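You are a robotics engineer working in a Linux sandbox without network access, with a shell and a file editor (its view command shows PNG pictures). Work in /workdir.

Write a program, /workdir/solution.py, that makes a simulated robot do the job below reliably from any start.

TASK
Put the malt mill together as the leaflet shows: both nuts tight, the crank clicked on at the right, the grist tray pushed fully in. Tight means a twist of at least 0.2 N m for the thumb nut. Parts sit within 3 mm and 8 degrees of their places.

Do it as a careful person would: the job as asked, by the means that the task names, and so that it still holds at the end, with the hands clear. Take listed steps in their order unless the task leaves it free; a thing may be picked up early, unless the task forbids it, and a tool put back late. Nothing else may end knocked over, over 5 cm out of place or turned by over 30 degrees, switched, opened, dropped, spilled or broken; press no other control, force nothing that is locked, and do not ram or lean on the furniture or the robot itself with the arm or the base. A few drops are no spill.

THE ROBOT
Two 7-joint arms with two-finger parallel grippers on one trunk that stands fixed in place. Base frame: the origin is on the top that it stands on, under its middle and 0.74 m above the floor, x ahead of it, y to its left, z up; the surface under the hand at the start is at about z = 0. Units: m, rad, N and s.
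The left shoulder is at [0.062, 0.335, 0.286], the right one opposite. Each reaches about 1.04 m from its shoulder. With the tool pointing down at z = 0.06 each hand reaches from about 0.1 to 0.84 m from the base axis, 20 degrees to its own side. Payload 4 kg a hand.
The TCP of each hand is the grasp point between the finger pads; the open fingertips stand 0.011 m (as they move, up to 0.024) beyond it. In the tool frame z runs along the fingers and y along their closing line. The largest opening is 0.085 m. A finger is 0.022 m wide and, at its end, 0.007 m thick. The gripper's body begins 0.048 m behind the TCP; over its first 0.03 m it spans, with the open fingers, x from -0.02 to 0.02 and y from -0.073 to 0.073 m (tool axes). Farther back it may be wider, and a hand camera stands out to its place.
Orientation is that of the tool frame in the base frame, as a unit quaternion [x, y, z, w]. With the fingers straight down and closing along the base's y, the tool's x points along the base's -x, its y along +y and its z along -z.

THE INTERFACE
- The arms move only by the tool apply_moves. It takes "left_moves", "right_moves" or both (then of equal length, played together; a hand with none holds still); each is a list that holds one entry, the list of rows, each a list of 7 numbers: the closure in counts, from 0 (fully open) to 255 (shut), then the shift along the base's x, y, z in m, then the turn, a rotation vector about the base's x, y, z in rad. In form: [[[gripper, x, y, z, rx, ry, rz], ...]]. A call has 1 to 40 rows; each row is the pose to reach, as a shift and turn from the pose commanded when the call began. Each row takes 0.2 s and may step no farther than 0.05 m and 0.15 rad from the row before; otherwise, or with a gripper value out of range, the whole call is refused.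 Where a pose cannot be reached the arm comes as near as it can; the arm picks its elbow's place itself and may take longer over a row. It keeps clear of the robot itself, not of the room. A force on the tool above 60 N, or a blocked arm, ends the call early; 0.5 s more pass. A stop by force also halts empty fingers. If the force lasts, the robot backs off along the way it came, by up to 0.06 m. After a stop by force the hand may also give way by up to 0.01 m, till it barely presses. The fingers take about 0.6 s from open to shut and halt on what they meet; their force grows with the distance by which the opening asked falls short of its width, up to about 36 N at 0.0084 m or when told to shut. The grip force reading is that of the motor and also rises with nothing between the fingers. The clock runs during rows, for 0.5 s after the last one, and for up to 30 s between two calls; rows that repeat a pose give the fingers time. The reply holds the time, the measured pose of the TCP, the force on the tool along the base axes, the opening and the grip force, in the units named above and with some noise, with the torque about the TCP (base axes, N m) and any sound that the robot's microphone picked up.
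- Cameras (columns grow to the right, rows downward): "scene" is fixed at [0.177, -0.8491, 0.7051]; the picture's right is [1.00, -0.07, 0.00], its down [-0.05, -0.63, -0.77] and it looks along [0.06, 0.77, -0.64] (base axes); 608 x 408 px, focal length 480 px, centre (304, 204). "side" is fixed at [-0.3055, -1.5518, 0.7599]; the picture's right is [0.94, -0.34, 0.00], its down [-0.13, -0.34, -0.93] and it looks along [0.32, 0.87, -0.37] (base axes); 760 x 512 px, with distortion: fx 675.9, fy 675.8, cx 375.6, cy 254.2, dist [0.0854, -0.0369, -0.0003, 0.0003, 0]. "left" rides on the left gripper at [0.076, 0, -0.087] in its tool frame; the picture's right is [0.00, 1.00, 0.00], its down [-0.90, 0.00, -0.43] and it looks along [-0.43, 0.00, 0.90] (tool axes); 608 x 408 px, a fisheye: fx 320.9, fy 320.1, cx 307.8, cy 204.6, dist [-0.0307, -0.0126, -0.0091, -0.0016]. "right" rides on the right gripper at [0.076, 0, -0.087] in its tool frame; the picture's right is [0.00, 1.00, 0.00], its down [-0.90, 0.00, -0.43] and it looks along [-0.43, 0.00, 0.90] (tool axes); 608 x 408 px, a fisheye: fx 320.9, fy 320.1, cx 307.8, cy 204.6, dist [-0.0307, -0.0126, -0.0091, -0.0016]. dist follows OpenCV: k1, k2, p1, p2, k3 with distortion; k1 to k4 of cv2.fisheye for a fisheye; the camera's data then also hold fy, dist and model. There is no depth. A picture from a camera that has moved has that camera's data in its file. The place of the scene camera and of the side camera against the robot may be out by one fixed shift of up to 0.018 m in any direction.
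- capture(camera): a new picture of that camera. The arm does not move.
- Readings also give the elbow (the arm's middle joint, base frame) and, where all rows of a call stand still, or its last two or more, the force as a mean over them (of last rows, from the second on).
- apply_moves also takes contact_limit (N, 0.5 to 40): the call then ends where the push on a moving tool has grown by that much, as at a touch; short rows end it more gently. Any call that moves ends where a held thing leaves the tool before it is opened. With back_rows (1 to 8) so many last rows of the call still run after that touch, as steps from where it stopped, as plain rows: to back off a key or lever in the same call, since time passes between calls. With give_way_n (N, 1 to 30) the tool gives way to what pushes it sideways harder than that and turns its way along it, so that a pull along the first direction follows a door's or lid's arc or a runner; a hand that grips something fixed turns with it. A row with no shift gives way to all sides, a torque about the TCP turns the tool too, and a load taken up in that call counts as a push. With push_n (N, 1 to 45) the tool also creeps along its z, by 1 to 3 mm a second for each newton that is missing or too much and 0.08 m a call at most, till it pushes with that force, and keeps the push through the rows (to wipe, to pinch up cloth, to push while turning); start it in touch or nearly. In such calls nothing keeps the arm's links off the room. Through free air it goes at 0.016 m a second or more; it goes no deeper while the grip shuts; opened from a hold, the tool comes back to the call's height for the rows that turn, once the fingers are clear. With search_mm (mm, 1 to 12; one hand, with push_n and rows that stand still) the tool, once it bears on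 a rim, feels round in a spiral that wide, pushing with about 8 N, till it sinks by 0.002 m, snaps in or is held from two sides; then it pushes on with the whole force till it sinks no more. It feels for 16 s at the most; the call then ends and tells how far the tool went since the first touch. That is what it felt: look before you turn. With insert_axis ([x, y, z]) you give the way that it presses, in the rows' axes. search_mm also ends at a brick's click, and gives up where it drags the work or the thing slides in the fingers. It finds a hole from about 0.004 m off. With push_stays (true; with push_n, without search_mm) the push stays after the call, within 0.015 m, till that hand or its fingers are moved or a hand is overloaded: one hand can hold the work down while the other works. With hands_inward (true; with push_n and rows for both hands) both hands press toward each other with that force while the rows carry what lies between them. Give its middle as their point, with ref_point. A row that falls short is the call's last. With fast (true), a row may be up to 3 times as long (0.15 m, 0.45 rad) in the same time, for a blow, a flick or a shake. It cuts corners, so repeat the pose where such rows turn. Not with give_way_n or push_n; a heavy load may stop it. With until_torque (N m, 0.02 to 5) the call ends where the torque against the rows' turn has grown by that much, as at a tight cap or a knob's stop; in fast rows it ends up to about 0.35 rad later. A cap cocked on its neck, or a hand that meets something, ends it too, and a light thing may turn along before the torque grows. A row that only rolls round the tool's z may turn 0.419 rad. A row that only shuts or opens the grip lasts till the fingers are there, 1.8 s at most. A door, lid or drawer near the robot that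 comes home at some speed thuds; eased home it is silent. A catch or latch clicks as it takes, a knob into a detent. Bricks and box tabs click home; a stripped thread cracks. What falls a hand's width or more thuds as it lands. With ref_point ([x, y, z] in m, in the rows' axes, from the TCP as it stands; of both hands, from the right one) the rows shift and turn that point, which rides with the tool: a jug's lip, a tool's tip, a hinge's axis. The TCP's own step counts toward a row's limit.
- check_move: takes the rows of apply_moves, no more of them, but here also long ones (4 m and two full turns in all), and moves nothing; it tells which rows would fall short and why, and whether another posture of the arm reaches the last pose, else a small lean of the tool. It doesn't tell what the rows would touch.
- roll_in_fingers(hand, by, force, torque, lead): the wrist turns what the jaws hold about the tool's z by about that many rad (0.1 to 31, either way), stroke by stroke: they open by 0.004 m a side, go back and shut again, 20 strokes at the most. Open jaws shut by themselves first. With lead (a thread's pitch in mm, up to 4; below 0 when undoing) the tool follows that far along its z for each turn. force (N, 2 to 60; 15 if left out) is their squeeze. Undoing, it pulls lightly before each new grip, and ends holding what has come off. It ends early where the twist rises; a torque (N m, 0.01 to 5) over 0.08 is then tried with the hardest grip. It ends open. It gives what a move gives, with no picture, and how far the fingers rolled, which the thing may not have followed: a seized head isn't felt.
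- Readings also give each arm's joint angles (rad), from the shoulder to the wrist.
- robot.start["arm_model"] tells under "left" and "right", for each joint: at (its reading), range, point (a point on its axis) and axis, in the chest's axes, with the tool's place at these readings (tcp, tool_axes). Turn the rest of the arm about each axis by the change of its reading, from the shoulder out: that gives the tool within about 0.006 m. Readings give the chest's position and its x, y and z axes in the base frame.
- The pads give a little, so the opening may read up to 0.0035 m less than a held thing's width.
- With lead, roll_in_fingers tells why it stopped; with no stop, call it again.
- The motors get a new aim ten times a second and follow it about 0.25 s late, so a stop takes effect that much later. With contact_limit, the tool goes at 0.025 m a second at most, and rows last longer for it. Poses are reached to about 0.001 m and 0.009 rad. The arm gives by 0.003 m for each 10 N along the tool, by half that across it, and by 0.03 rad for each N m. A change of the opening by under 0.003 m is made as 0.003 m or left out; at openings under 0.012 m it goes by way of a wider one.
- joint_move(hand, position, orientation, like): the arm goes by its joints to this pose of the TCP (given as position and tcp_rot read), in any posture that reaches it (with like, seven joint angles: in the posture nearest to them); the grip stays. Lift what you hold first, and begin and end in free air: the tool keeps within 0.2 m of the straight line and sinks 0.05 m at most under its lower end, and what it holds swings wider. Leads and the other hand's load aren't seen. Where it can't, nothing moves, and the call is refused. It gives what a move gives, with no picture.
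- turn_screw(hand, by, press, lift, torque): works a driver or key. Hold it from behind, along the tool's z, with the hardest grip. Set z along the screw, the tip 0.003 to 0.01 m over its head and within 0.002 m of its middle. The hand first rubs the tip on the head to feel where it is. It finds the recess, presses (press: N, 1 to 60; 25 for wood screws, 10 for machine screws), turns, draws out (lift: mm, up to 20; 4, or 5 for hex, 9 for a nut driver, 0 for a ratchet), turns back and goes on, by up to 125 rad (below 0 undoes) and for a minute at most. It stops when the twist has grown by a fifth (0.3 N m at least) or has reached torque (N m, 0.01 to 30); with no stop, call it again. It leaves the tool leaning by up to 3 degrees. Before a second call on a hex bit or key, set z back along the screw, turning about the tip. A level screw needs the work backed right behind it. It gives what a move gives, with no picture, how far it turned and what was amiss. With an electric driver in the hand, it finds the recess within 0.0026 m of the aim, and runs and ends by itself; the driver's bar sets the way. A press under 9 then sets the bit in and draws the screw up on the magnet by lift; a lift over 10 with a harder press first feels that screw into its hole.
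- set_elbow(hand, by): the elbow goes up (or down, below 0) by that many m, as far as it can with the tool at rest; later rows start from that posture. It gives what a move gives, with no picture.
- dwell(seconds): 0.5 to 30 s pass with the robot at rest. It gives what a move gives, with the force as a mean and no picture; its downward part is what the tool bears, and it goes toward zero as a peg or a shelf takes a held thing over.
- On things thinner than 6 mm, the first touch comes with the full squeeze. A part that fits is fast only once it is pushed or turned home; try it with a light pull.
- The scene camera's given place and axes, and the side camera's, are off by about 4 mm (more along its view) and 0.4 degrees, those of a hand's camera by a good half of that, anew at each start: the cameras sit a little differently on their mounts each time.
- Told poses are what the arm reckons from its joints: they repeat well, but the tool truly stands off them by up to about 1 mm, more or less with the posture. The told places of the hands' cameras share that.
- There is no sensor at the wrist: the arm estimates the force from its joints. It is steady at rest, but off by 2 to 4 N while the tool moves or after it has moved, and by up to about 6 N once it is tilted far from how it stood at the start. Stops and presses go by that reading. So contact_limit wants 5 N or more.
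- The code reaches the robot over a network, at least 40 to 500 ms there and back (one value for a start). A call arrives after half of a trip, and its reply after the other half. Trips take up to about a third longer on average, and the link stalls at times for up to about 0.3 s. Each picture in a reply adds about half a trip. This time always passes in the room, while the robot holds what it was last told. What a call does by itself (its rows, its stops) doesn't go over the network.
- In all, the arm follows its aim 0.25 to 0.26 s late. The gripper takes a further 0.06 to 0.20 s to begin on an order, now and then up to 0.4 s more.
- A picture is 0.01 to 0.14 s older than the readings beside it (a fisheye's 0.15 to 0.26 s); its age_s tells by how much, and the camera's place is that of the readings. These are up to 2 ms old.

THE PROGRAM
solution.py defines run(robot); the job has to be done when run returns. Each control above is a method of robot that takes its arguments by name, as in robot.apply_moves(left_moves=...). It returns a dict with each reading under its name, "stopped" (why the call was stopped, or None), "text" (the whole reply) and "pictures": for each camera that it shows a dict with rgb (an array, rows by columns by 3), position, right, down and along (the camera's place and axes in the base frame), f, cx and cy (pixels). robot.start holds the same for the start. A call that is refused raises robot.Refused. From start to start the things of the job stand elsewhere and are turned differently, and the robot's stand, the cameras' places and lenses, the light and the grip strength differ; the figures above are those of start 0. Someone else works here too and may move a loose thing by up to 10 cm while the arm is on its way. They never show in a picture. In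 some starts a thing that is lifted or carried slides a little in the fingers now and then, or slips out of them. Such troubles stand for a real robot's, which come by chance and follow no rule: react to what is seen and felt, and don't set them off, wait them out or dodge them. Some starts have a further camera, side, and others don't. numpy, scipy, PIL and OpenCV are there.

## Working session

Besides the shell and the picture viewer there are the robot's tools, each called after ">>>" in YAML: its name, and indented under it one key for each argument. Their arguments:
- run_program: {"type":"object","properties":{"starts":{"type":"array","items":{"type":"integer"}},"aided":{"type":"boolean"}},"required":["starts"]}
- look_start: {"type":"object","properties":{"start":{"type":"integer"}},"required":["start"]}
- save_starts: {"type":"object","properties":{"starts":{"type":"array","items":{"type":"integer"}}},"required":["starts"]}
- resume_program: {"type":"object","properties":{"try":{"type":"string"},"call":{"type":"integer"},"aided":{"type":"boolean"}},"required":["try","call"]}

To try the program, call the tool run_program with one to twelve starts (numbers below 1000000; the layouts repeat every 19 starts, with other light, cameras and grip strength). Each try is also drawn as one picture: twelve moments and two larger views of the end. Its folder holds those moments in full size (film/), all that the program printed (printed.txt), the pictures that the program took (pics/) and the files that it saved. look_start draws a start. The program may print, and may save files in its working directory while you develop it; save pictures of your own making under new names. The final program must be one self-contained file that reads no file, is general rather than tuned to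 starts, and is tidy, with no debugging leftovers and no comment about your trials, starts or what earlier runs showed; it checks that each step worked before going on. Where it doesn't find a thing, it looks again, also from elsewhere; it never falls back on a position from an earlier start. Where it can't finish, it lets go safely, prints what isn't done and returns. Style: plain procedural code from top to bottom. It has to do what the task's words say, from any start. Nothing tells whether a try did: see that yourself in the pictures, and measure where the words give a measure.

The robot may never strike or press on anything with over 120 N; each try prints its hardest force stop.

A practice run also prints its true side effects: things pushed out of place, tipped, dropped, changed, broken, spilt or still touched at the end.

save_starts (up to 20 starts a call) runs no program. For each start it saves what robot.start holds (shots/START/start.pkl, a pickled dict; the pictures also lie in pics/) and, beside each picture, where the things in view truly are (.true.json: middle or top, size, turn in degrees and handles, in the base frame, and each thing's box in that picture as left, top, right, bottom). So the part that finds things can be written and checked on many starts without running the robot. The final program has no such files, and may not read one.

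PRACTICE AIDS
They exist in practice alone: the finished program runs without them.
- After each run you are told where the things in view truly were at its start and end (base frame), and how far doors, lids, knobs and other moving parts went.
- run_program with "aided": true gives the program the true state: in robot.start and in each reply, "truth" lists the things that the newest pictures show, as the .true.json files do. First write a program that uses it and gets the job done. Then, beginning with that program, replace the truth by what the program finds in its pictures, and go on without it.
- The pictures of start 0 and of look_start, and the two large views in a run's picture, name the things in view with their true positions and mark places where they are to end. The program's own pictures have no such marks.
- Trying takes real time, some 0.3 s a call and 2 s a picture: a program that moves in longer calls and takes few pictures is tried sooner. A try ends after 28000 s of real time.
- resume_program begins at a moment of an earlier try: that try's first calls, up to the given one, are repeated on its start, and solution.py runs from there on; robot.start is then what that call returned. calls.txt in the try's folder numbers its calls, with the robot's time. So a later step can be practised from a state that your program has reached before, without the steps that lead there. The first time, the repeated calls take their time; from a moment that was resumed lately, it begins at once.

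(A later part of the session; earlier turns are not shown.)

```bash
cd /workdir; cat src/a_geo.py src/b_mot.py
```

```text
"""Put the malt mill together in the order of its leaflet.

The hand cameras find each part by fitting its shape to the edges in their pictures. For every part a hand and a grasp
are chosen that reach it and its seat without touching anything else. Each part is looked at before it is taken, in the
fingers, and on its seat. Shapes are written in mm; everything else is in m, rad and N.
"""
from functools import lru_cache
from heapq import heappop, heappush
from itertools import product

import cv2
import numpy as np
from scipy.spatial import ConvexHull
from scipy.spatial.transform import Rotation

MM = 0.001
PI = np.pi
CELL = 0.0025
OPEN = 0.0853
SIDE = {"left": 1, "right": -1}
DOWN = np.diag([-1.0, 1.0, -1.0, 1.0])

state = {}      # the robot, its latest readings and what its fingers were told
things = {}     # name -> pose in the base frame; a name begins with the kind of its shape


class Stuck(Exception):
    """A step cannot be done as things stand."""


# ---------------------------------------------------------------- poses

def pose(at=(0, 0, 0), turn=(0, 0, 0)):
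    T = np.eye(4)
    T[:3, :3] = Rotation.from_rotvec(turn).as_matrix()
    T[:3, 3] = at
    return T


def flat(x, y, z=0.0, yaw=0.0):
    return pose((x, y, z), (0, 0, yaw))


def aim(at, yaw=0.0, pitch=0.0, roll=0.0):
    """A tool pose. With no angles it points down and has its camera toward the robot; pitch points it ahead."""
    return flat(*at, yaw) @ pose(turn=(0, -pitch, 0)) @ pose(turn=(roll, 0, 0)) @ DOWN


def raised(T, by):
    return flat(0, 0, by) @ T


def inv(T):
    back = np.eye(4)
    back[:3, :3] = T[:3, :3].T
    back[:3, 3] = -T[:3, :3].T @ T[:3, 3]
    return back


def apply(T, points):
    return np.asarray(points) @ T[:3, :3].T + T[:3, 3]


def turn_of(T):
    return Rotation.from_matrix(T[:3, :3]).as_rotvec()


def distance(A, B):
    return np.linalg.norm(A[:3, 3] - B[:3, 3])


def wrap(angle):
    return (angle + PI) % (2 * PI) - PI


# ---------------------------------------------------------------- shapes, as sets of convex solids

def box(x0, x1, y0, y1, z0, z1):
    return np.array(list(product((x0, x1), (y0, y1), (z0, z1)))) * MM


def circle(axis, u, v, w, radius, sides=12):
    a = np.arange(sides) * 2 * PI / sides
    points = np.stack([u + radius * np.cos(a), v + radius * np.sin(a), np.full(sides, w)], 1) * MM
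    return points if axis == "z" else points[:, [0, 2, 1]]


def rod(axis, u, v, *profile, sides=24):
    """A turned solid along y or z; the profile lists (place on the axis, radius)."""
    return np.vstack([circle(axis, u, v, w, radius, sides) for w, radius in profile])


def walls(low, high, thick):
    """Four walls from one rectangle (half x, half y, z) to another."""
    return [np.array([(s * (x - d), k * y, z) if along_y else (k * x, s * (y - d), z)
                      for (x, y, z), d, k in product((low, high), (0, thick), (1, -1))]) * MM
            for s, along_y in product((1, -1), (True, False))]


def with_mirror(solids):
    return solids + [solid * [1, -1, 1] for solid in solids]


def fingertip(width):
    """How far the fingertips stand beyond the TCP at this opening."""
    return np.sqrt(0.057 ** 2 - (width / 2 - 0.006) ** 2) - 0.0327


def fingers(width, x):
    """The fingers, their links and the palm in the tool frame; links and palm reach x mm from the closing plane."""
    h, t = width / MM / 2, fingertip(width) / MM
    finger = np.vstack([box(-8, 8, h, h + 7, t - 37, t), box(-11, 11, h, h + 7, t - 37, t - 3),
                        box(-11, 11, h, h + 13, t - 37, t - 7)])
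    links = np.vstack([box(-x, x, h, h + 14, t - 45, t - 35), box(-x, x, h, h + 33, t - 50, t - 45),
                       box(-x, x, 10, 66 + h / 4, -90, -70)])
    return with_mirror([finger, links]) + [box(-x, x, -43, 43, -100, -44)]


WRIST = [rod("z", 0, 0, (-96, 47), (-360, 51), sides=12), box(-60, 0, -22, 22, -120, -78),
         box(40, 104, -29, 29, -125, -78), box(0, 88, -49, 49, -170, -131)]

# kind -> (solids, rims of holes). The frame's origin lies on the table under the middle of the roller.
SHAPES = {
    "frame": ([box(-48, 57.5, -65.5, 65.5, 0, 4), box(46, 52, -31, 31, 4, 59)] + with_mirror([
        box(-38, 52, 31, 48.8, 4, 68), box(-38, 17.6, 31, 48.8, 68, 85.5), box(-38, -6.4, 31, 48.8, 85.5, 98),
        box(6.4, 17.6, 31, 48.8, 85.5, 98), box(17.6, 24.4, 36, 48.8, 68, 98), box(24.4, 52, 31, 48.8, 68, 98),
        rod("z", -21, 40, (98, 2.9), (126.3, 2.9), (127.5, 1.9), sides=16),
        rod("z", 21, 40, (98, 3), (118.2, 3), (122.2, 1.6), sides=16)]),
        with_mirror([circle("z", x, 58, 4.5, 3) for x in (-38, 48)])),
    "roller": ([rod("y", 0, 0, (-30, 15), (-28, 17), (28, 17), (30, 15)), rod("y", 0, 0, (-55.6, 6), (51, 6)),
                rod("y", 0, 0, (-73.4, 3.4), (-71.4, 4.9), (-55.6, 4.9))], []),
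    "plate": ([box(-2.7, 2.7, -35.6, 35.6, 0, 29.5), box(-2.7, 2.7, -20, 20, 29.5, 55.6)], []),
    "cap": ([box(-30.9, 30.9, -8.9, 8.9, 0, 11.9)], [circle("z", x, 0, z, 3.4) for x in (-21, 21) for z in (0, 11.9)]),
    "nut": ([rod("z", 0, 0, (4, 12.5), (14, 12.5)), rod("z", 0, 0, (0, 7.7), (4, 7.7))],
            [circle("z", 0, 0, z, 3.3) for z in (0, 14)]),
    "hopper": (walls((45, 61.9, 62), (45, 61.9, 83.9), 2) + walls((15, 30, 4.6), (45, 61.9, 62), 2)
               + with_mirror([box(-18, 18, 28, 48.5, 0, 4.6), box(-30, 30, 53, 60, 62, 64)])
               + [box(13, 18, -28, 28, 0, 4.6), box(-18, -13, -28, 28, 0, 4.6)],
               with_mirror([circle("z", 0, 40, 4.6, 3.3)])),
    "guard": ([box(35, 41, -58, 58, 0, 3), box(-41, -35, -58, 58, 0, 3), box(-35, 35, -12.3, 12.3, 0, 3),
               rod("z", 0, 0, (3, 7.9), (26.7, 7.9), (27.7, 6.9))]
              + with_mirror([box(-35, 35, y0, y1, 0, 3) for y0, y1 in ((21.7, 27.4), (36.8, 42.5), (52, 58))]), []),
    "crank": ([rod("y", 0, 0, (0, 10.9), (-21.8, 10.9)), box(0, 67.5, -13.5, -20.5, -8.5, 8.5),
               rod("y", 60, 0, (-20.5, 8.2), (-25.5, 10.7), (-57.5, 10.7), (-62.5, 7.7))], [circle("y", 0, 0, 0, 5)]),
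    "tray": (walls((45, 29.2, 0), (45, 29.2, 40), 2.5) + [box(-45, 45, -29.2, 29.2, 0, 2.5),
                                                         box(-69.5, -45, -3.9, 3.9, 11, 34.5)], []),
    "cradle": ([box(-26, 26, -40, 40, 0, 4), box(-15, -12, -27, 27, 4, 10), box(12, 15, -27, 27, 4, 10)], []),
    "rack": ([box(-14, 14, -43.5, 43.5, 0, 15)], []),
    "leaflet": ([np.vstack([box(0, 193, -210, 210, 0, 0), box(162, 168, -210, 210, 257, 257)])], []),
    "wall": ([box(340, 500, -900, 900, 0, 600), box(270, 500, -900, 900, 290, 345)], []),
    "pipework": ([box(-160, 115, -800, -448, 0, 30), box(90, 340, -1000, -560, 0, 260)], []),
    "trunk": (with_mirror([rod("z", 62, 335, (0, 52), (240, 52), sides=12),
                           rod("z", 62, 335, (240, 75), (450, 75), sides=12)])
              + [rod("z", 0, 0, (0, 50), (150, 50), sides=12)], []),
}


def kind_of(name):
    return name.split()[0]


def build(solids, rims=(), step=0.003):
    """Points along the outer edges of a shape, each with its direction and its two faces, and the solids' planes."""
    hulls = [ConvexHull(solid) for solid in solids]
    planes = [np.unique(hull.equations.round(7), axis=0) for hull in hulls]
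    edges = [(a, b, np.zeros(3), np.zeros(3)) for rim in rims for a, b in zip(rim, np.roll(rim, 1, 0))]
    for hull in hulls:
        normals = hull.equations[:, :3]
        edges += [(*hull.points[np.delete(hull.simplices[i], k)], normals[i], normals[j])
                  for (i, k), j in np.ndenumerate(hull.neighbors) if i < j and normals[i] @ normals[j] < 0.9999]
    samples = []
    for a, b, one, other in edges:
        length = np.linalg.norm(b - a)
        count = max(1, round(length / step))
        samples += [(a + (b - a) * (i + 0.5) / count, (b - a) / length, one, other) for i in range(count)]
    points, along, one, other = np.array(samples).transpose(1, 0, 2)
    sharp = (one * other).sum(1) < 0.9
    u = np.cross(along, [0.31, 0.53, 0.79])
    u /= np.linalg.norm(u, axis=1, keepdims=True)
    a = np.arange(24)[:, None] * PI / 12
    around = points[:, None] + 0.2 * MM * (np.cos(a) * u[:, None] + np.sin(a) * np.cross(along, u)[:, None])
    buried = np.any([(around @ p[:, :3].T + p[:, 3] < 1e-6).all(2) for p in planes], 0).sum(1)
    keep = (buried < 22) & ((abs(buried - 12) > 1) | ~sharp | ~one.any(1))
    corners = np.vstack([*solids, *(solid.mean(0) for solid in solids)])
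    return {"points": points[keep], "along": along[keep], "one": one[keep], "other": other[keep], "sharp": sharp[keep],
            "planes": planes, "skin": np.vstack([corners, points[keep]]), "low": corners.min(0), "high": corners.max(0)}


@lru_cache(None)
def shape(kind):
    return build(*SHAPES[kind], step={"wall": 0.012, "pipework": 0.02, "trunk": 0.02, "leaflet": 0.008}.get(kind, 0.003))


@lru_cache(None)
def hand_shape(width_mm):
    return build(fingers(width_mm * MM, 23) + WRIST, step=0.008)


@lru_cache(None)
def finger_shape(width_mm):
    return build(fingers(width_mm * MM, 12), step=0.05)


def bounds(name, T):
    """The lowest and the highest x, y and z of a thing at this pose."""
    points = apply(T, shape(kind_of(name))["skin"])
    return np.array([points.min(0), points.max(0)])


def gap(one, A, other, B, far):
    """About how far two shapes at these poses are apart, up to far; below 0 where they overlap."""
    least = far
    for body, T, points in ((other, inv(B) @ A, one["skin"]), (one, inv(A) @ B, other["skin"])):
        points = apply(T, points)
        points = points[((points > body["low"] - far) & (points < body["high"] + far)).all(1)]
        if len(points):
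            least = min(least, *((points @ p[:, :3].T + p[:, 3]).max(1).min() for p in body["planes"]))
    return least


def clearance(body, T, but=(), far=0.03):
    """The gap from a shape at this pose to the nearest thing, up to far."""
    return min(gap(body, T, shape(kind_of(name)), at, far) for name, at in things.items() if name not in but)


# ---------------------------------------------------------------- moving


def call(control, **arguments):
    reply = getattr(state["robot"], control)(**arguments)
    state["readings"].update(reply)
    return reply


def reading(hand, name):
    return state["readings"][f"{hand}_{name}"]


def tool(hand):
    return pose(reading(hand, "position"), Rotation.from_quat(reading(hand, "tcp_rot")).as_rotvec())


def shoulder(hand):
    return np.array([0.062, 0.335 * SIDE[hand], 0.286])


def wrist(hand, T):
    """The wrist's centre as seen from the shoulder."""
    return T[:3, 3] - 0.31 * T[:3, 2] - shoulder(hand)


def heading(T):
    """The tool's turn about the vertical, apart from its lean."""
    return np.arctan2(-T[1, 0] - T[0, 1], T[1, 1] - T[0, 0])


def twist_of(hand, T, near=0.0):
    """The last joint's twist for a tool pose: of those that are whole turns apart, the one nearest to near."""
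    x, y, _ = wrist(hand, T)
    return near + wrap(PI - SIDE[hand] * (heading(T) - np.arctan2(y, x)) - near)


def polar(hand, T, near=0.0):
    """A tool pose as the wrist's bearing, radius and height, the last joint's twist, and the tool's lean."""
    x, y, z = wrist(hand, T)
    lean = turn_of(T @ DOWN @ flat(0, 0, 0, -heading(T)))
    return np.array([np.arctan2(y, x), np.hypot(x, y), z, twist_of(hand, T, near), *lean[:2]])


def from_polar(hand, bearing, radius, z, twist, lean_x, lean_y):
    T = pose(turn=(lean_x, lean_y, 0)) @ aim((0, 0, 0), bearing + SIDE[hand] * (PI - twist))
    T[:3, 3] = shoulder(hand) + [radius * np.cos(bearing), radius * np.sin(bearing), z] + 0.31 * T[:3, 2]
    return T


def in_reach(hand, T):
    return 0.25 < np.linalg.norm(wrist(hand, T)) < 0.722


def strain(hand, T):
    """0 for an easy pose, more toward the ends of the arm's reach and of its twist, infinite beyond them."""
    twist, stretch = abs(twist_of(hand, T)), np.linalg.norm(wrist(hand, T))
    if not in_reach(hand, T) or twist > 2.95:
        return np.inf
    return max(0, twist - 2.5) + 8 * max(0, 0.31 - stretch, stretch - 0.66)


def fractions(steps):
    """Shares of a way that takes so many full steps, beginning and ending gently."""
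    if steps <= 1:
        return np.ones(1)
    speeds = np.r_[0.35, 0.7, np.ones(max(0, int(np.ceil(steps - 2.1)))), 0.7, 0.35]
    return np.cumsum(speeds) / speeds.sum()


def line(A, B, step=0.035):
    shift, turn = B[:3, 3] - A[:3, 3], turn_of(B @ inv(A))
    shares = fractions(max(np.linalg.norm(shift) / step, np.linalg.norm(turn) / 0.13))
    return [pose(A[:3, 3] + shift * f, turn_of(pose(turn=turn * f) @ A)) for f in shares]


def arc(hand, A, B, twist):
    """A swing about the shoulder, which keeps the last joint inside its range."""
    a, b = polar(hand, A, twist), polar(hand, B)
    coarse = [from_polar(hand, *(a + (b - a) * f)) for f in np.linspace(0, 1, 11)]
    steps = 10 * max(max(distance(P, Q) / 0.033, np.linalg.norm(turn_of(Q @ inv(P))) / 0.135)
                     for P, Q in zip(coarse, coarse[1:]))
    return [from_polar(hand, *(a + (b - a) * f)) for f in fractions(steps)]


def rows_for(hand, poses):
    A = tool(hand)
    return [[state["closure"][hand], *(T[:3, 3] - A[:3, 3]).tolist(), *turn_of(T @ inv(A)).tolist()] for T in poses]


def play(hand, poses, **options):
    """Lead the tool through the poses; returns why it was stopped, or None."""
    while poses:
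        rows = rows_for(hand, poses[:40])
        count = next((i for i, row in enumerate(rows) if np.linalg.norm(row[4:]) > 2.9), len(rows))
        stopped = call("apply_moves", **{f"{hand}_moves": [rows[:count]]}, **options)["stopped"]
        poses = poses[count:]
        if stopped or (poses and distance(tool(hand), poses[0]) > 0.049):
            return stopped or "the arm fell short"
    return None


def move(hand, T, step=0.035, **options):
    return play(hand, line(tool(hand), T, step) + [T], **options)


def settle(hand, T):
    """Go to a pose nearby, and make up for what the arm falls short."""
    for _ in range(3):
        move(hand, T, 0.02)
        if distance(tool(hand), T) < 0.4 * MM and np.linalg.norm(turn_of(T @ inv(tool(hand)))) < 0.006:
            return


def closure_for(width):
    return float(np.clip(255 * (1 - width / OPEN), 0, 255))


def set_fingers(hand, width):
    if closure_for(width) != state["closure"][hand]:
        state["closure"][hand] = closure_for(width)
        play(hand, [tool(hand)])


def room(hand, T, load):
    """How far the hand at this pose, and its load (name, tool pose in its frame) if it has one, are from all things."""
    if not in_reach(hand, T):
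        return -1.0
    but = load[:1] if load else ()
    own = clearance(hand_shape(round(reading(hand, "width") / 0.01) * 10), T, but)
    return min(own, clearance(shape(kind_of(load[0])), T @ inv(load[1]), but)) if load else own


def route(hand, A, B, load=None, twist=0.0):
    """Poses that swing from A to B and rise over whatever stands in the way, a load staying low; or None."""
    def bottom(T):
        return bounds(load[0], T @ inv(load[1]))[0, 2] if load else T[2, 3] - 0.02

    @lru_cache(None)
    def stop(i, level):
        T = raised(across[i], level * 0.02 - bottom(across[i]))
        free = room(hand, T, load) if level >= lowest and T[2, 3] < 0.47 else -1
        if free < (0.004 if 0 < i < last else -0.002):
            return T, np.inf
        return T, 1 + 0.15 * level * bool(load) + 600 * max(0, 0.022 - free)

    across = [A] + arc(hand, A, raised(B, bottom(A) - bottom(B)), twist)
    last, lowest = len(across) - 1, 2 if load else 5
    begin, end = (max(lowest, round(bottom(T) / 0.02)) for T in (A, B))
    ways, reached = [(0, 0, begin, [])], set()
    while ways:
        cost, i, level, before = heappop(ways)
        if (i, level) == (last, end):
            return line(A, stop(0, begin)[0]) + [stop(*at)[0] for at in before] + line(stop(last, end)[0], B)
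        if (i, level) not in reached:
            reached.add((i, level))
            for ahead, up in ((1, 0), (1, 1), (1, -1), (0, 1), (0, -1)):
                at = i + ahead, level + up
                if at[0] <= last and stop(*at)[1] < np.inf:
                    heappush(ways, (cost + stop(*at)[1] - ahead + 0.1 * abs(up), *at, before + [at]))
    return None


def feasible(hand, poses):
    """Whether the arm, as it stands now, can follow these poses."""
    rows = np.array(rows_for(hand, poses[::-max(3, int(np.ceil(len(poses) / 39)))][::-1]))
    for before, row in zip(rows, rows[1:]):
        angle = np.linalg.norm(row[4:]) + 1e-9
        row[4:] = min((row[4:] * (1 + k * 2 * PI / angle) for k in (-1, 0, 1)),
                      key=lambda turn: np.linalg.norm(turn - before[4:]))
    try:
        return "every row is in reach" in state["robot"].check_move(**{f"{hand}_moves": [rows.tolist()]})["text"]
    except state["robot"].Refused:
        return False


def twist_now(hand):
    """The last joint's twist, with that of the forearm counted in."""
    joints = reading(hand, "joint angles")
    return joints[6] + wrap(2 * joints[4]) / 2 * abs(np.cos(joints[5]))


def check_hold(hand):
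    """Make sure that the fingers still hold their load, and note where it is."""
    load = state["load"]
    things[load["name"]] = tool(hand) @ inv(load["tool"])
    if reading(hand, "width") < load["width"] / 2:
        state["load"] = None
        raise Stuck("it slipped out of the fingers")


def travel(hand, T):
    """Go to a pose over everything that stands in the way."""
    load = state["load"] and (state["load"]["name"], state["load"]["tool"])
    poses = route(hand, tool(hand), T, load, twist_now(hand))
    if poses is None:
        raise Stuck(f"the {hand} hand has no clear way")
    stopped = play(hand, poses + [T])
    if load:
        check_hold(hand)
    if stopped:
        raise Stuck(f"the {hand} hand was stopped on its way ({stopped})")


def by_joints(hand, T):
    """Go to a pose high above the table by the joints, into the posture with the elbow up."""
    bearing, _, _, twist = polar(hand, T)[:4]
    call("joint_move", hand=hand, position=T[:3, 3].tolist(),
         orientation=Rotation.from_matrix(T[:3, :3]).as_quat().tolist(),
         like=[-SIDE[hand] * bearing, 0.1, 0.0, 1.55, 0.0, 1.5, twist])


def park(hand):
    """Take the hand out to its own side."""
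    T = from_polar(hand, 0.95 * SIDE[hand], 0.33, 0.40, 0.5, 0, 0)
    if distance(tool(hand), T) > 0.01:
        travel(hand, T)
        by_joints(hand, T)


def use(hand):
    """Make room for this hand to work."""
    if state["busy"] != hand:
        park("left" if hand == "right" else "right")
        state["busy"] = hand
```

```bash
cd /workdir; cat src/c_vis.py src/d_plan.py
```

```text
# ---------------------------------------------------------------- seeing

def look(hand):
    """A new picture of a hand's camera, with the hand as it stands."""
    view = dict(state["robot"].capture(camera=hand)["pictures"][hand])
    axes = Rotation.from_matrix(np.stack([view["right"], view["down"], view["along"]], 1))
    view.update(hand=hand, told=pose(view["position"], axes.as_rotvec()), tool=tool(hand),
                width=round(reading(hand, "width") / MM))
    view["image"] = cv2.GaussianBlur(view["rgb"].astype(np.float32), (0, 0), 0.6)
    return view


def camera(view):
    return view["told"] @ state["mount"][view["hand"]]


def project(view, points):
    """Pixels of points in the frame of a fisheye camera."""
    radius = np.hypot(points[..., 0], points[..., 1]) + 1e-12
    angle = np.minimum(np.arctan2(radius, points[..., 2]), 1.3)
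    scale = angle * np.polyval([*view["dist"][3::-1], 1.0], angle ** 2) / radius
    return np.stack([view["cx"] + view["f"] * scale * points[..., 0],
                     view["cy"] + view["fy"] * scale * points[..., 1]], -1)


def in_picture(view, pixels):
    height, width = view["rgb"].shape[:2]
    return (((pixels > 4) & (pixels < [width - 5, height - 5])).all(-1)
            & (np.hypot(pixels[..., 0] - view["cx"], pixels[..., 1] - view["cy"]) < 312))


def hidden(points, eye, planes):
    """Which points have one of these solids between them and the eye."""
    behind = np.zeros(len(points), bool)
    for p in planes:
        height, slope = points @ p[:, :3].T + p[:, 3] + 0.15 * MM, (eye - points) @ p[:, :3].T
        crossing = -height / np.where(abs(slope) < 1e-12, 1e-12, slope)
        behind |= np.where(slope < 0, crossing, 0).max(1).clip(0) < np.where(slope >= 0, crossing, 1).min(1).clip(None, 1)
    return behind


def outline(body, eye):
    """The edge points that a shape shows to an eye at this place in its frame."""
    sight = eye - body["points"]
    grazing = ((sight * body["one"]).sum(1) > 0) != ((sight * body["other"]).sum(1) > 0)
    index = np.flatnonzero(body["sharp"] | grazing)
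    return index[~hidden(body["points"][index], eye, body["planes"])]


def in_sight(view, name, points):
    """Which of these points the view shows, with neither the fingers nor a thing other than the named one before them."""
    eye = camera(view)
    seen = in_picture(view, project(view, apply(inv(eye), points)))
    rays = points - eye[:3, 3]
    rays /= np.linalg.norm(rays, axis=1, keepdims=True)
    others = [(shape(kind_of(other)), T) for other, T in things.items() if other not in (name, "wall")]
    for body, T in others + [(finger_shape(view["width"]), view["tool"])]:
        middle = apply(T, (body["low"] + body["high"]) / 2) - eye[:3, 3]
        near = seen & (middle @ middle - (rays @ middle) ** 2 < ((body["high"] - body["low"]) ** 2).sum() / 4)
        if near.any():
            seen[near] = ~hidden(apply(inv(T), points[near]), (inv(T) @ eye)[:3, 3], body["planes"])
    return seen


def visible(view, name, T):
    """The edge points of a thing at this pose that the view should show."""
    body = shape(kind_of(name))
    index = outline(body, (inv(T) @ camera(view))[:3, 3])
    return index[in_sight(view, name, apply(T, body["points"][index]))]


def nearest_edges(view, points, along, reach, slack):
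    """For points on lines in the camera's frame: the picture's edge within reach pixels, its normal and its weight.

    With slack, all points together are first slid by up to that many pixels to where they meet the most edges."""
    pixels = project(view, points)
    tangent = project(view, points + 1e-4 * along) - pixels
    tangent /= np.linalg.norm(tangent, axis=1, keepdims=True) + 1e-12
    normal = tangent[:, ::-1] * [1, -1]
    offsets = np.arange(-reach - slack - 1, reach + slack + 1.01, 0.5)
    profile = 0
    for aside in (-2, 0, 2):
        at = (pixels[:, None] + offsets[:, None] * normal[:, None] + aside * tangent[:, None]).astype(np.float32)
        profile += cv2.remap(view["image"], at[..., 0], at[..., 1], cv2.INTER_CUBIC, borderMode=cv2.BORDER_REPLICATE) / 3
    slope = np.linalg.norm(profile[:, 2:] - profile[:, :-2], axis=2)
    before, here, after, offsets = slope[:, :-2], slope[:, 1:-1], slope[:, 2:], offsets[2:-2]
    weight = ((here >= before) & (here > after) & (here > 2.5)) * here / (here + 10)
    each, middle = np.arange(len(points)), np.zeros(len(points))
    if slack:
        slides = np.array([d for d in product(range(-slack, slack + 1), repeat=2) if np.hypot(*d) <= slack])
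        smeared = cv2.GaussianBlur(weight ** 2, (13, 1), 2.0)
        met = smeared[each, (2 * (slides @ normal.T - offsets[0])).round().astype(int)].sum(1)
        middle = normal @ slides[(met * (1 - 0.2 * (slides ** 2).sum(1) / slack ** 2)).argmax()]
    off = offsets - middle[:, None]
    weight *= abs(off) <= reach
    best = (weight * np.exp(-0.5 * (off / (0.6 * reach)) ** 2)).argmax(1)
    before, here, after, weight = (a[each, best] for a in (before, here, after, weight))
    shift = offsets[best] + 0.25 * (before - after) / np.minimum(before - 2 * here + after, -1e-6)
    return pixels + np.where(weight > 0, shift, 0)[:, None] * normal, normal, weight


def adjust(name, views, placed, spread, slack):
    """Tune unknowns, each about spread from 0, till the thing's edges lie on those of the views.

    placed(x, i) gives its pose for view i. Returns x and how well the edges are backed by the pictures (0 to 1)."""
    body, spread = shape(kind_of(name)), np.array(spread)
    x = np.zeros(len(spread))
    for count, reach in enumerate((6, 5, 4, 3, 2)):
        if count in (0, 2):
            seen = [visible(view, name, placed(x, i)) for i, view in enumerate(views)]
        if sum(map(len, seen)) < 12:
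            return x, 0.0
        misses, slopes, weights = [], [], []
        for i, (view, index) in enumerate(zip(views, seen)):
            if len(index):
                to_camera = [inv(camera(view)) @ placed(x + dx, i) for dx in np.eye(len(x) + 1, len(x), -1) * 1e-5]
                points = np.array([apply(T, body["points"][index]) for T in to_camera])
                found, normal, weight = nearest_edges(view, points[0], body["along"][index] @ to_camera[0][:3, :3].T,
                                                      reach, 0 if count else slack)
                miss = ((project(view, points) - found) * normal).sum(-1)
                misses.append(miss[0])
                slopes.append((miss[1:] - miss[0]).T / 1e-5)
                weights.append(weight)
        miss, slope, weight = map(np.concatenate, (misses, slopes, weights))
        trust = weight
        for _ in range(6):
            step = -np.linalg.solve(slope.T @ (slope * trust[:, None]) + np.diag(spread ** -2),
                                    slope.T @ (trust * miss) + x / spread ** 2)
            trust = weight / (1 + ((miss + slope @ step) / (0.25 * reach)) ** 2)
        x = x + step
    return x, float(np.mean(weight * np.exp(-0.5 * ((miss + slope @ step) / 0.7) ** 2)))


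def fit(name, views, T, spread, slack=0, axes=None):
    """The pose near T that fits the views best, and its backing.

    spread tells how far it may shift (m) along and turn (rad) about the given axes, else the base's through T."""
    axes = pose(T[:3, 3]) if axes is None else axes
    free = np.flatnonzero(spread)

    def placed(x, _=0):
        change = np.zeros(6)
        change[free] = x
        return axes @ pose(change[:3], change[3:]) @ inv(axes) @ T

    x, backing = adjust(name, views, placed, np.array(spread)[free], slack)
    return placed(x), backing


def calibrate(hand, views):
    """Work out from views of the frame how the camera sits on this hand, and where the frame is."""
    def mill(x):
        return things["frame"] @ flat(*x[6:10])

    def placed(x, i):
        told = views[i]["told"]
        eye = pose(x[10 + 3 * i:13 + 3 * i]) @ told @ state["mount"][hand] @ pose(x[:3], x[3:6])
        return camera(views[i]) @ inv(eye) @ mill(x)

    spread = [3 * MM] * 3 + [0.005] * 3 + [5 * MM, 5 * MM, 0.1 * MM, 0.02] + [0.05 * MM] * 3 * len(views)
    x, backing = adjust("frame", views, placed, spread, 28)
    state["mount"][hand] = state["mount"][hand] @ pose(x[:3], x[3:6])
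    things["frame"] = mill(x)
    return backing


def edge_map(name, views, xs, ys, z):
    """The edges that the views agree on in the plane at this height: their strength times exp(2i their direction)."""
    grid = np.stack([*np.meshgrid(xs, ys, indexing="ij"), np.full((len(xs), len(ys)), z)], -1)
    total, count = 0, 0.4
    for view in views:
        at = project(view, apply(inv(camera(view)), grid)).astype(np.float32)
        blur = np.clip(0.4 * CELL * view["f"] / max(camera(view)[2, 3] - z, 0.1), 0.5, 3)
        image = cv2.remap(cv2.GaussianBlur(view["image"], (0, 0), blur), at[..., 0], at[..., 1], cv2.INTER_LINEAR)
        seen = in_sight(view, name, grid[::2, ::2].reshape(-1, 3)).reshape(grid[::2, ::2].shape[:2])
        seen = cv2.erode(np.kron(seen, np.ones((2, 2), np.float32)), np.ones((3, 3)))[:len(xs), :len(ys)]
        image = np.log(image + 25)
        edges = ((cv2.Sobel(image, -1, 1, 0) - 1j * cv2.Sobel(image, -1, 0, 1)) ** 2).mean(2)
        total, count = total + seen * edges / (abs(edges) + 0.02), count + seen
    total = (total / count).astype(np.complex64)
    return cv2.GaussianBlur(np.stack([total.real, total.imag]).transpose(1, 2, 0).copy(), (0, 0), 0.6)


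def candidates(name, rest, views, area, yaws, count, sectors=1):
    """Poses in the area (x from, to, y from, to) at which the thing, lying as rest, matches the views' edges best."""
    body = shape(kind_of(name))
    index = outline(body, apply(inv(rest), (0, 0, 2.0)))
    points, along = apply(rest, body["points"][index]), body["along"][index] @ rest[:3, :3].T
    keep = np.flatnonzero(abs(along[:, 2]) < 0.3)
    keep = np.random.default_rng(0).permutation(keep)[:120]
    points, direction = points[keep], np.arctan2(along[keep, 1], along[keep, 0])
    rim = int(np.hypot(points[:, 0], points[:, 1]).max() / CELL) + 2
    xs, ys = (np.arange(low - rim * CELL, high + rim * CELL, CELL) for low, high in (area[:2], area[2:]))
    levels = (points[:, 2] / 0.007).round()
    maps = {level: edge_map(name, views, xs, ys, points[levels == level, 2].mean()) for level in set(levels)}
    nx, ny = len(xs) - 2 * rim, len(ys) - 2 * rim
    found = []
    for sector in np.array_split(yaws, sectors):
        best, best_yaw = np.full((nx, ny), -1.0, np.float32), np.zeros((nx, ny))
        for yaw in sector:
            cells = (apply(flat(0, 0, 0, yaw), points)[:, :2] / CELL).round().astype(int) + rim
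            score = 0
            for (i, j), level, angle in zip(cells, levels, 2 * (direction + yaw)):
                score += maps[level][i:i + nx, j:j + ny] @ np.float32([np.cos(angle), np.sin(angle)])
            best_yaw[score > best] = yaw
            best = np.maximum(best, score)
        for _ in range(count):
            i, j = np.unravel_index(best.argmax(), best.shape)
            found.append((flat(xs[i + rim], ys[j + rim], 0, best_yaw[i, j]) @ rest, best[i, j] / len(points)))
            best[max(0, i - 5):i + 6, max(0, j - 5):j + 6] = -1
    return found


# ---------------------------------------------------------------- choosing a hand and a grasp

X, Y, Z = np.eye(3)

# kind -> where the fingers may close on it: point, direction, width, room to spare as they come, how far their tips
# reach beyond the point (all in mm), and how much less that hold is liked
PINCHES = {
    "roller": [((0, 0, 0), X, 34, 20, 9, 0)],
    "plate": [((0, 0, 50), Y, 40, 18, 8, 0), ((0, 0, 45), Y, 40, 18, 8, 0.1), ((0, 0, 18), Y, 71.2, 13, 8, 0.3)]
             + [((0, y, z), X, 5.4, 20, 6, 0.8) for y, z in ((0, 48), (28, 20), (-28, 20))],
    "cap": [((0, 0, 9), X, 62, 14, 6.8, 0)] + [((x, 0, 9), Y, 18, 18, 6.8, 1 + abs(x) / 50) for x in (0, 20, -20)]
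           + [((x, 0, 6), Z, 12, 18, 5, 1.5) for x in (0, 20, -20)],
    "nut": [((0, 0, 9), (np.cos(a), np.sin(a), 0), 25, 18, 6.5, 0) for a in np.arange(6) * PI / 6],
    "hopper": [((x, 0, 76), X, 2, 20, 10, 0) for x in (44, -44)]
              + [((x, y, 77), Y, 2, 20, 9, 0.3 + abs(x) / 100) for x in (0, 22, -22) for y in (61, -61)]
              + [((x, y, 2.3), Z, 4.6, 12, 6, 1.2) for x in (10, -10) for y in (42, -42)],
    "guard": [((0, 0, 20), (np.cos(a), np.sin(a), 0), 16, 22, 9, 0) for a in np.arange(6) * PI / 6]
             + [((x, y, 1.5), Z, 3, 16, 5, 1.5) for x, y in ((37, 0), (-37, 0), (0, 55), (0, -55))],
    "crank": [((60, -42, 0), (np.cos(a), 0, np.sin(a)), 21.4, 18, 5.5, abs(a)) for a in (0, 0.2, -0.2)]
             + [((36, -17, 0), Y, 7, 18, 5, 1.5), ((0, -11, 0), Y, 21.8, 18, 5, 2)],
    "tray": [((-58, 0, 25), Y, 8, 20, 11, 0), ((0, 0, 30), Y, 58.4, 18, 12, 0.3), ((44, 0, 32), X, 2.5, 20, 10, 0.5),
             ((-36, 0, 20), Z, 40, 18, 8, 1.5)],
}

# kind -> the turns after which it lies still on the table, besides upright
FALLEN = {"plate": [Y * PI / 2, X * PI / 2], "cap": [X * PI / 2], "nut": [Y * PI / 2, X * PI],
          "hopper": [Y * 1.16, X * 1.36], "guard": [Y * 2.51], "crank": [X * PI], "tray": [X * PI / 2, -X * PI / 2]}


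def rests(name):
    """The poses in which a part lies on the table, the upright one first."""
    turned = [pose(turn=turn) for turn in [0 * Z] + FALLEN.get(kind_of(name), [])]
    return [raised(T, -bounds(name, T)[0, 2]) for T in turned]


@lru_cache(None)
def grasps(kind):
    """The ways to hold a part, in its own frame: each pinch from all round, to its full depth and to less."""
    ways = []
    for (at, across, width, spare, beyond, cost), sign in product(PINCHES[kind], (1, -1)):
        y = sign * np.array(across, float)
        x = np.cross(Z, y) if abs(y[2]) < 0.9 else X
        T = pose(np.array(at) * MM)
        T[:3, :3] = np.stack([x, y, np.cross(x, y)], 1) / [np.linalg.norm(x), 1, np.linalg.norm(x)]
        ways += [{"tool": T @ pose(turn=Y * angle) @ flat(0, 0, (beyond - less) * MM - fingertip(width * MM)),
                  "width": width * MM, "open": round(width + spare), "cost": cost + less / 10}
                 for angle, less in product(np.arange(32) * PI / 16, (0, 4))]
    return ways


def off_table(way, T):
    """The grasp of a part at this pose, raised till the fingertips clear the table; None if that would spoil it."""
    tips = apply(T @ way["tool"], hand_shape(round(way["width"] / MM))["skin"])
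    by = max(0.0, 1.5 * MM - tips[:, 2].min())
    return {**way, "tool": inv(T) @ raised(T @ way["tool"], by), "cost": way["cost"] + 20 * by} if by < 0.012 else None


def backed(T, by):
    return T @ flat(0, 0, -by)


def hand_fits(poses, width_mm, but=()):
    """Whether the hand, opened that wide, is clear of the table and of the things at all these poses."""
    body = hand_shape(width_mm)
    return all(apply(T, body["skin"])[:, 2].min() > 0.8 * MM and clearance(body, T, but) > 0.8 * MM for T in poses)


def plans(name, goals):
    """Hands, grasps and goals (of these pairs of pose and cost) for which the hand has room, the easiest first."""
    def upright(way, T):
        return -(T[2, :3] @ way["tool"][:3, 2]) > 0.5

    T, options = things[name], []
    for way in filter(None, (off_table(way, T) for way in grasps(kind_of(name)) if upright(way, T))):
        take, puts = T @ way["tool"], [(goal, extra) for goal, extra in goals if upright(way, goal)]
        costs = {hand: strain(hand, take) + strain(hand, backed(take, 0.09)) + 0.05 * (hand != state["busy"]) for hand in SIDE}
        if puts and min(costs.values()) < np.inf and hand_fits([backed(take, by) for by in (0, 0.02, 0.05, 0.09)], way["open"]):
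            for (goal, extra), hand in product(puts, SIDE):
                put = goal @ way["tool"]
                lean = np.arccos(np.clip(-max(take[2, 2], put[2, 2]), 0, 1))
                options.append((way["cost"] + extra + lean + costs[hand] + strain(hand, put), hand, way, goal))
    for cost, hand, way, goal in sorted(options, key=lambda option: option[0])[:3000]:
        put = goal @ way["tool"]
        if cost < np.inf and hand_fits([backed(put, by) for by in (0, 0.02, 0.06)], round(way["width"] / MM) + 4, [name]):
            yield hand, way, goal


def choose(name, goals, off):
    """The easiest hand, grasp and goal for taking a part to a goal by way of this shift off it, or None."""
    refused = []
    for hand, way, goal in plans(name, goals):
        take, put = things[name] @ way["tool"], goal @ way["tool"]
        ends = np.array([take, put])[:, :3, :3]
        if len(refused) > 60:
            break
        if any(hand == other and abs(ends - those)[both].max() < 0.15 for other, those, both in refused):
            continue
        use(hand)
        hover, above = backed(take, 0.09), flat(*off) @ put
        there = arc(hand, tool(hand), hover, twist_now(hand)) + line(hover, take)
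        if not (feasible(hand, there) and route(hand, tool(hand), hover, twist=twist_now(hand))):
            refused.append((hand, ends, [0]))
        elif not (feasible(hand, there + arc(hand, take, above, twist_of(hand, take)) + line(above, put))
                  and route(hand, raised(take, 0.03), above, (name, way["tool"]), twist_of(hand, take))):
            refused.append((hand, ends, [0, 1]))
        else:
            return hand, way, goal
    return None


def free_spots(name):
    """Poses on the free table to which a part may be shifted for a better grasp, each with its cost."""
    places = [flat(x, y) for x, y in product((0.2, 0.26, 0.32, 0.38, 0.44), np.arange(-0.3, 0.31, 0.05))]
    free = [min(0.08, clearance(shape("nut"), T, [name], 0.2) - np.abs(bounds(name, np.eye(4))).max()) for T in places]
    costs = [abs(T[1, 3]) + abs(T[0, 3] - 0.28) - 6 * room + (distance(T, things[name]) < 0.05) for T, room in zip(places, free)]
    return [(places[i] @ flat(0, 0, 0, yaw) @ rest, costs[i] + abs(yaw) / 10 + 2 * np.linalg.norm(turn_of(rest)))
            for i in np.argsort(costs)[:4] if free[i] > 0 for yaw in np.arange(-4, 4) * PI / 4 for rest in rests(name)]
```

```bash
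cd /workdir; cat src/e_find.py
```

```text
# ---------------------------------------------------------------- finding things

LYING = [4 * MM, 4 * MM, 0, 0, 0, 0.08]
ASKEW = [4 * MM, 4 * MM, 4 * MM, 0.08, 0.08, 0.08]
PERIOD = {"nut": 0.1, "cap": PI, "hopper": PI, "guard": PI, "plate": PI, "rack": PI}
YELLOW = {"cap": True, "nut": True, "rack": True, "plate": False, "roller": False}
STANDS = {"roller": "cradle", "plate": "rack"}
SURE = {"roller": 0.28, "crank": 0.38, "guard": 0.36, "hopper": 0.42, "tray": 0.45, "nut": 0.48}


def square(point, half):
    return point[0] - half, point[0] + half, point[1] - half, point[1] + half


def is_yellow(name, views, T):
    """Whether the top of a thing at this pose has the colour of brass, copper or wood."""
    points = apply(T, shape(kind_of(name))["points"])
    top = points[points[:, 2] > points[:, 2].max() - 3 * MM]
    top = 0.7 * top + 0.3 * top.mean(0)
    colours = []
    for view in views:
        pixels = project(view, apply(inv(camera(view)), top[in_sight(view, name, top)])).round().astype(int)
        colours += [view["rgb"][v, u] / 1.0 for u, v in pixels]
    return np.mean([red > 1.25 * blue + 10 for red, _, blue in colours] or 0) > 0.4


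def plausible(name, views, T):
    """Whether a part at this pose would be clear of the table and of the other things, and has its colour."""
    kind = kind_of(name)
    return (bounds(name, T)[0, 2] > -3 * MM and clearance(shape(kind), T, (name, STANDS.get(kind), "trunk", "leaflet")) > -3 * MM
            and (kind not in YELLOW or YELLOW[kind] == is_yellow(name, views, T)))


def search(name, views, area, rest, count=8, sectors=1):
    """The places in an area where the views may show a part that lies as rest, as (merit, pose).

    Each sector of its turns gives that count of them."""
    yaws = np.arange(0, PERIOD.get(kind_of(name), 2 * PI) if abs(rest[2, 2]) > 0.99 else 2 * PI, 0.1)
    found = []
    for T, score in candidates(name, rest, views, area, yaws, count, min(sectors, len(yaws))):
        T, backing = fit(name, views, T, LYING)
        found.append((score * backing, T))
    return found


def best_first(found):
    return sorted(found, key=lambda hit: -hit[0])


def overview(hand, shift=0.0):
    """Tool poses high over a hand's half of the table."""
    return [aim((x - shift, (y - shift) * SIDE[hand], 0.36), SIDE[hand] * PI / 2)
            for x, y in ((0.34, 0.34), (0.42, 0.15), (0.25, -0.03))]


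def look_from(hand, choices):
    """One picture for each list of tool poses, from the first of them that the hand can get to."""
    use(hand)
    set_fingers(hand, OPEN)
    views = []
    for poses in choices:
        for T in poses:
            if strain(hand, T) < 0.5 and room(hand, T, None) > 0.02 and feasible(hand, arc(hand, tool(hand), T, twist_now(hand))):
                travel(hand, T)
                views.append(look(hand))
                break
    return views


def look_round(point, away):
    """Pictures of a point from three sides and about that far away."""
    def facing(yaw, height, share):
        at = point + share * ([0.3, 0, point[2]] - point) + height * Z
        lean = np.cross(-Z, (point - at) / np.linalg.norm(point - at))
        return pose(at, lean) @ aim((0, 0, 0), yaw)

    hand = "left" if point[1] > 0 else "right"
    return look_from(hand, [[facing(SIDE[hand] * (yaw + aside), away + more, share) for share, more, aside
                             in product((0, 0.25, 0.5), (0, 0.06, 0.14), (0, 0.6, -0.6))] for yaw in (0.5, 2.3, 4.1)])


def find_frame(views):
    """Note where the frame stands, and with it the fixed things around; returns whether the views show it."""
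    fits = [fit("frame", views, T, LYING)
            for T, _ in candidates("frame", np.eye(4), views, (0.2, 0.5, -0.25, 0.25), (-0.1, 0, 0.1), 3)]
    T, backing = max(fits, key=lambda found: found[1])
    if backing > 0.3:
        things.update(frame=T, wall=T, pipework=T)
    return backing > 0.3


def find_leaflet(views):
    """Note where the leaflet stands behind the frame."""
    def best(poses, slack):
        return max((fit("leaflet", views, T, [0.02, 0.02, 0, 0, 0, 0.05], slack) for T in poses), key=lambda found: found[1])[0]

    x, y = things["frame"][:2, 3]
    area = x + 0.07, x + 0.18, y - 0.15, y + 0.15
    T = best([T for T, _ in candidates("leaflet", np.eye(4), views, area, np.linspace(-0.2, 0.2, 21), 12)], 14)
    things["leaflet"] = best([T @ flat(dx, 0) for dx in np.arange(-0.016, 0.041, 0.008)], 0)


def find_parts(views):
    """Note where the parts lie as they were laid out, the roller on its cradle and the plate in its rack."""
    y = things["frame"][1, 3]
    for name in ("hopper", "tray", "guard", "roller", "crank", "rack", "cap 1", "cap 2", "nut 1", "nut 2", "plate"):
        area = square(things["rack"][:, 3], 0.01) if name == "plate" and "rack" in things else (0.04, 0.64, y - 0.42, y + 0.45)
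        rest = raised(rests(name)[0], {"roller": 5.5 * MM, "plate": 4 * MM}.get(name, 0))
        for merit, T in best_first(search(name, views, area, rest)):
            if merit > (0.07 if name == "plate" else 0.16) and name not in things and plausible(name, views, T):
                things[name] = T
        if name == "roller" and name in things:
            things["cradle"] = raised(things[name], -rest[2, 3])


def survey():
    """Find the mill and its parts, and learn how each hand's camera sits."""
    for hand in SIDE:
        bearing, radius, _, twist = polar(hand, tool(hand), twist_now(hand))[:4]
        move(hand, from_polar(hand, bearing, min(radius, 0.36), 0.42, twist, 0, 0))
    for shift in (0.0, 0.04, -0.04):
        high = {}
        for hand in SIDE:
            use(hand)
            by_joints(hand, raised(overview(hand, shift)[0], 0.02))
            high[hand] = look_from(hand, [[T] for T in overview(hand, shift)])
        views = high["left"] + high["right"]
        if find_frame(views):
            break
    else:
        raise Stuck("the mill's frame was not found")
    find_leaflet(views)
    for hand in ("right", "left"):
        close = look_from(hand, [[things["frame"] @ flat(0, 0, 0, SIDE[hand] * yaw) @ aim((0.014, 0, z)) for z in (0.175, 0.2)]
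                                 for yaw in (0, 2.1, 4.2)])
        calibrate(hand, high[hand][1:] + close)
    find_leaflet(views)
    find_parts(views)


def closely(name, views, near):
    """The backing and the pose that close views give for a part at about this pose, however it lies or leans."""
    low, high = bounds(name, near)
    found = []
    for rest in rests(name):
        rest = raised(rest, max(0, low[2]))
        rest[:2, 3] = -bounds(name, rest).mean(0)[:2]
        found += search(name, views, square((low + high) / 2, 0.025), rest, 1, 8)
    fits = sorted((fit(name, views, T, LYING) for _, T in best_first(found)[:8]), key=lambda hit: -hit[1])
    for T, _ in fits[:3]:
        for turn in (0 * Z, 0.22 * X, -0.22 * X, 0.22 * Y, -0.22 * Y):
            middle = pose(bounds(name, T).mean(0))
            leaning = middle @ pose(turn=turn) @ inv(middle) @ T
            leaning = raised(leaning, bounds(name, T)[0, 2] - bounds(name, leaning)[0, 2])
            leaning, backing = fit(name, views, fit(name, views, leaning, ASKEW, 4)[0], ASKEW)
            fits.append((leaning, 0.9 * backing))
    return max([(backing, T) for T, backing in fits if plausible(name, views, T)] + [(0, None)], key=lambda hit: hit[0])


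def suspects(name, views, area):
    """The likeliest few places of a part in an area of the table or on top of the mill."""
    found = [hit for rest in rests(name) for hit in search(name, views, area, rest, 5)]
    for rest, height in product(rests(name)[:2], (0.07, 0.1, 0.115, 0.175, 0.195)):
        found += [(0.7 * merit, T) for merit, T in search(name, views, square(things["frame"][:, 3], 0.07), raised(rest, height), 1)]
    places = []
    for merit, T in best_first(found):
        if (merit > 0.05 and all(np.abs(bounds(name, T) - bounds(name, other)).mean() > 0.015 for other in places)
                and plausible(name, views, T)):
            places.append(T)
    return places[:3]


def find_again(name):
    """Look for a part round its last place, then over the whole table, and make sure of it from close by."""
    last, sure, best = things.pop(name, None), SURE.get(kind_of(name), 0.55), (0, None)
    for shift in ([] if last is None else [None]) + [0.0, 0.04, -0.04]:
        if shift is None:
            views, area = look_round(last[:3, 3] * [1, 1, 0], 0.28), square(last[:, 3], 0.2)
        else:
            views = [view for hand in SIDE for view in look_from(hand, [[T] for T in overview(hand, shift)])]
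            area = 0.0, 0.7, -0.65, 0.65
        for near in suspects(name, views, area) if views else ():
            close = best[0] < sure and look_round(bounds(name, near).mean(0), 0.13)
            if close:
                best = max(best, closely(name, close, near), key=lambda hit: hit[0])
        if best[0] > sure * (1 if shift is None else 0.7):
            things[name] = best[1]
            return
    raise Stuck("it was not found")
```

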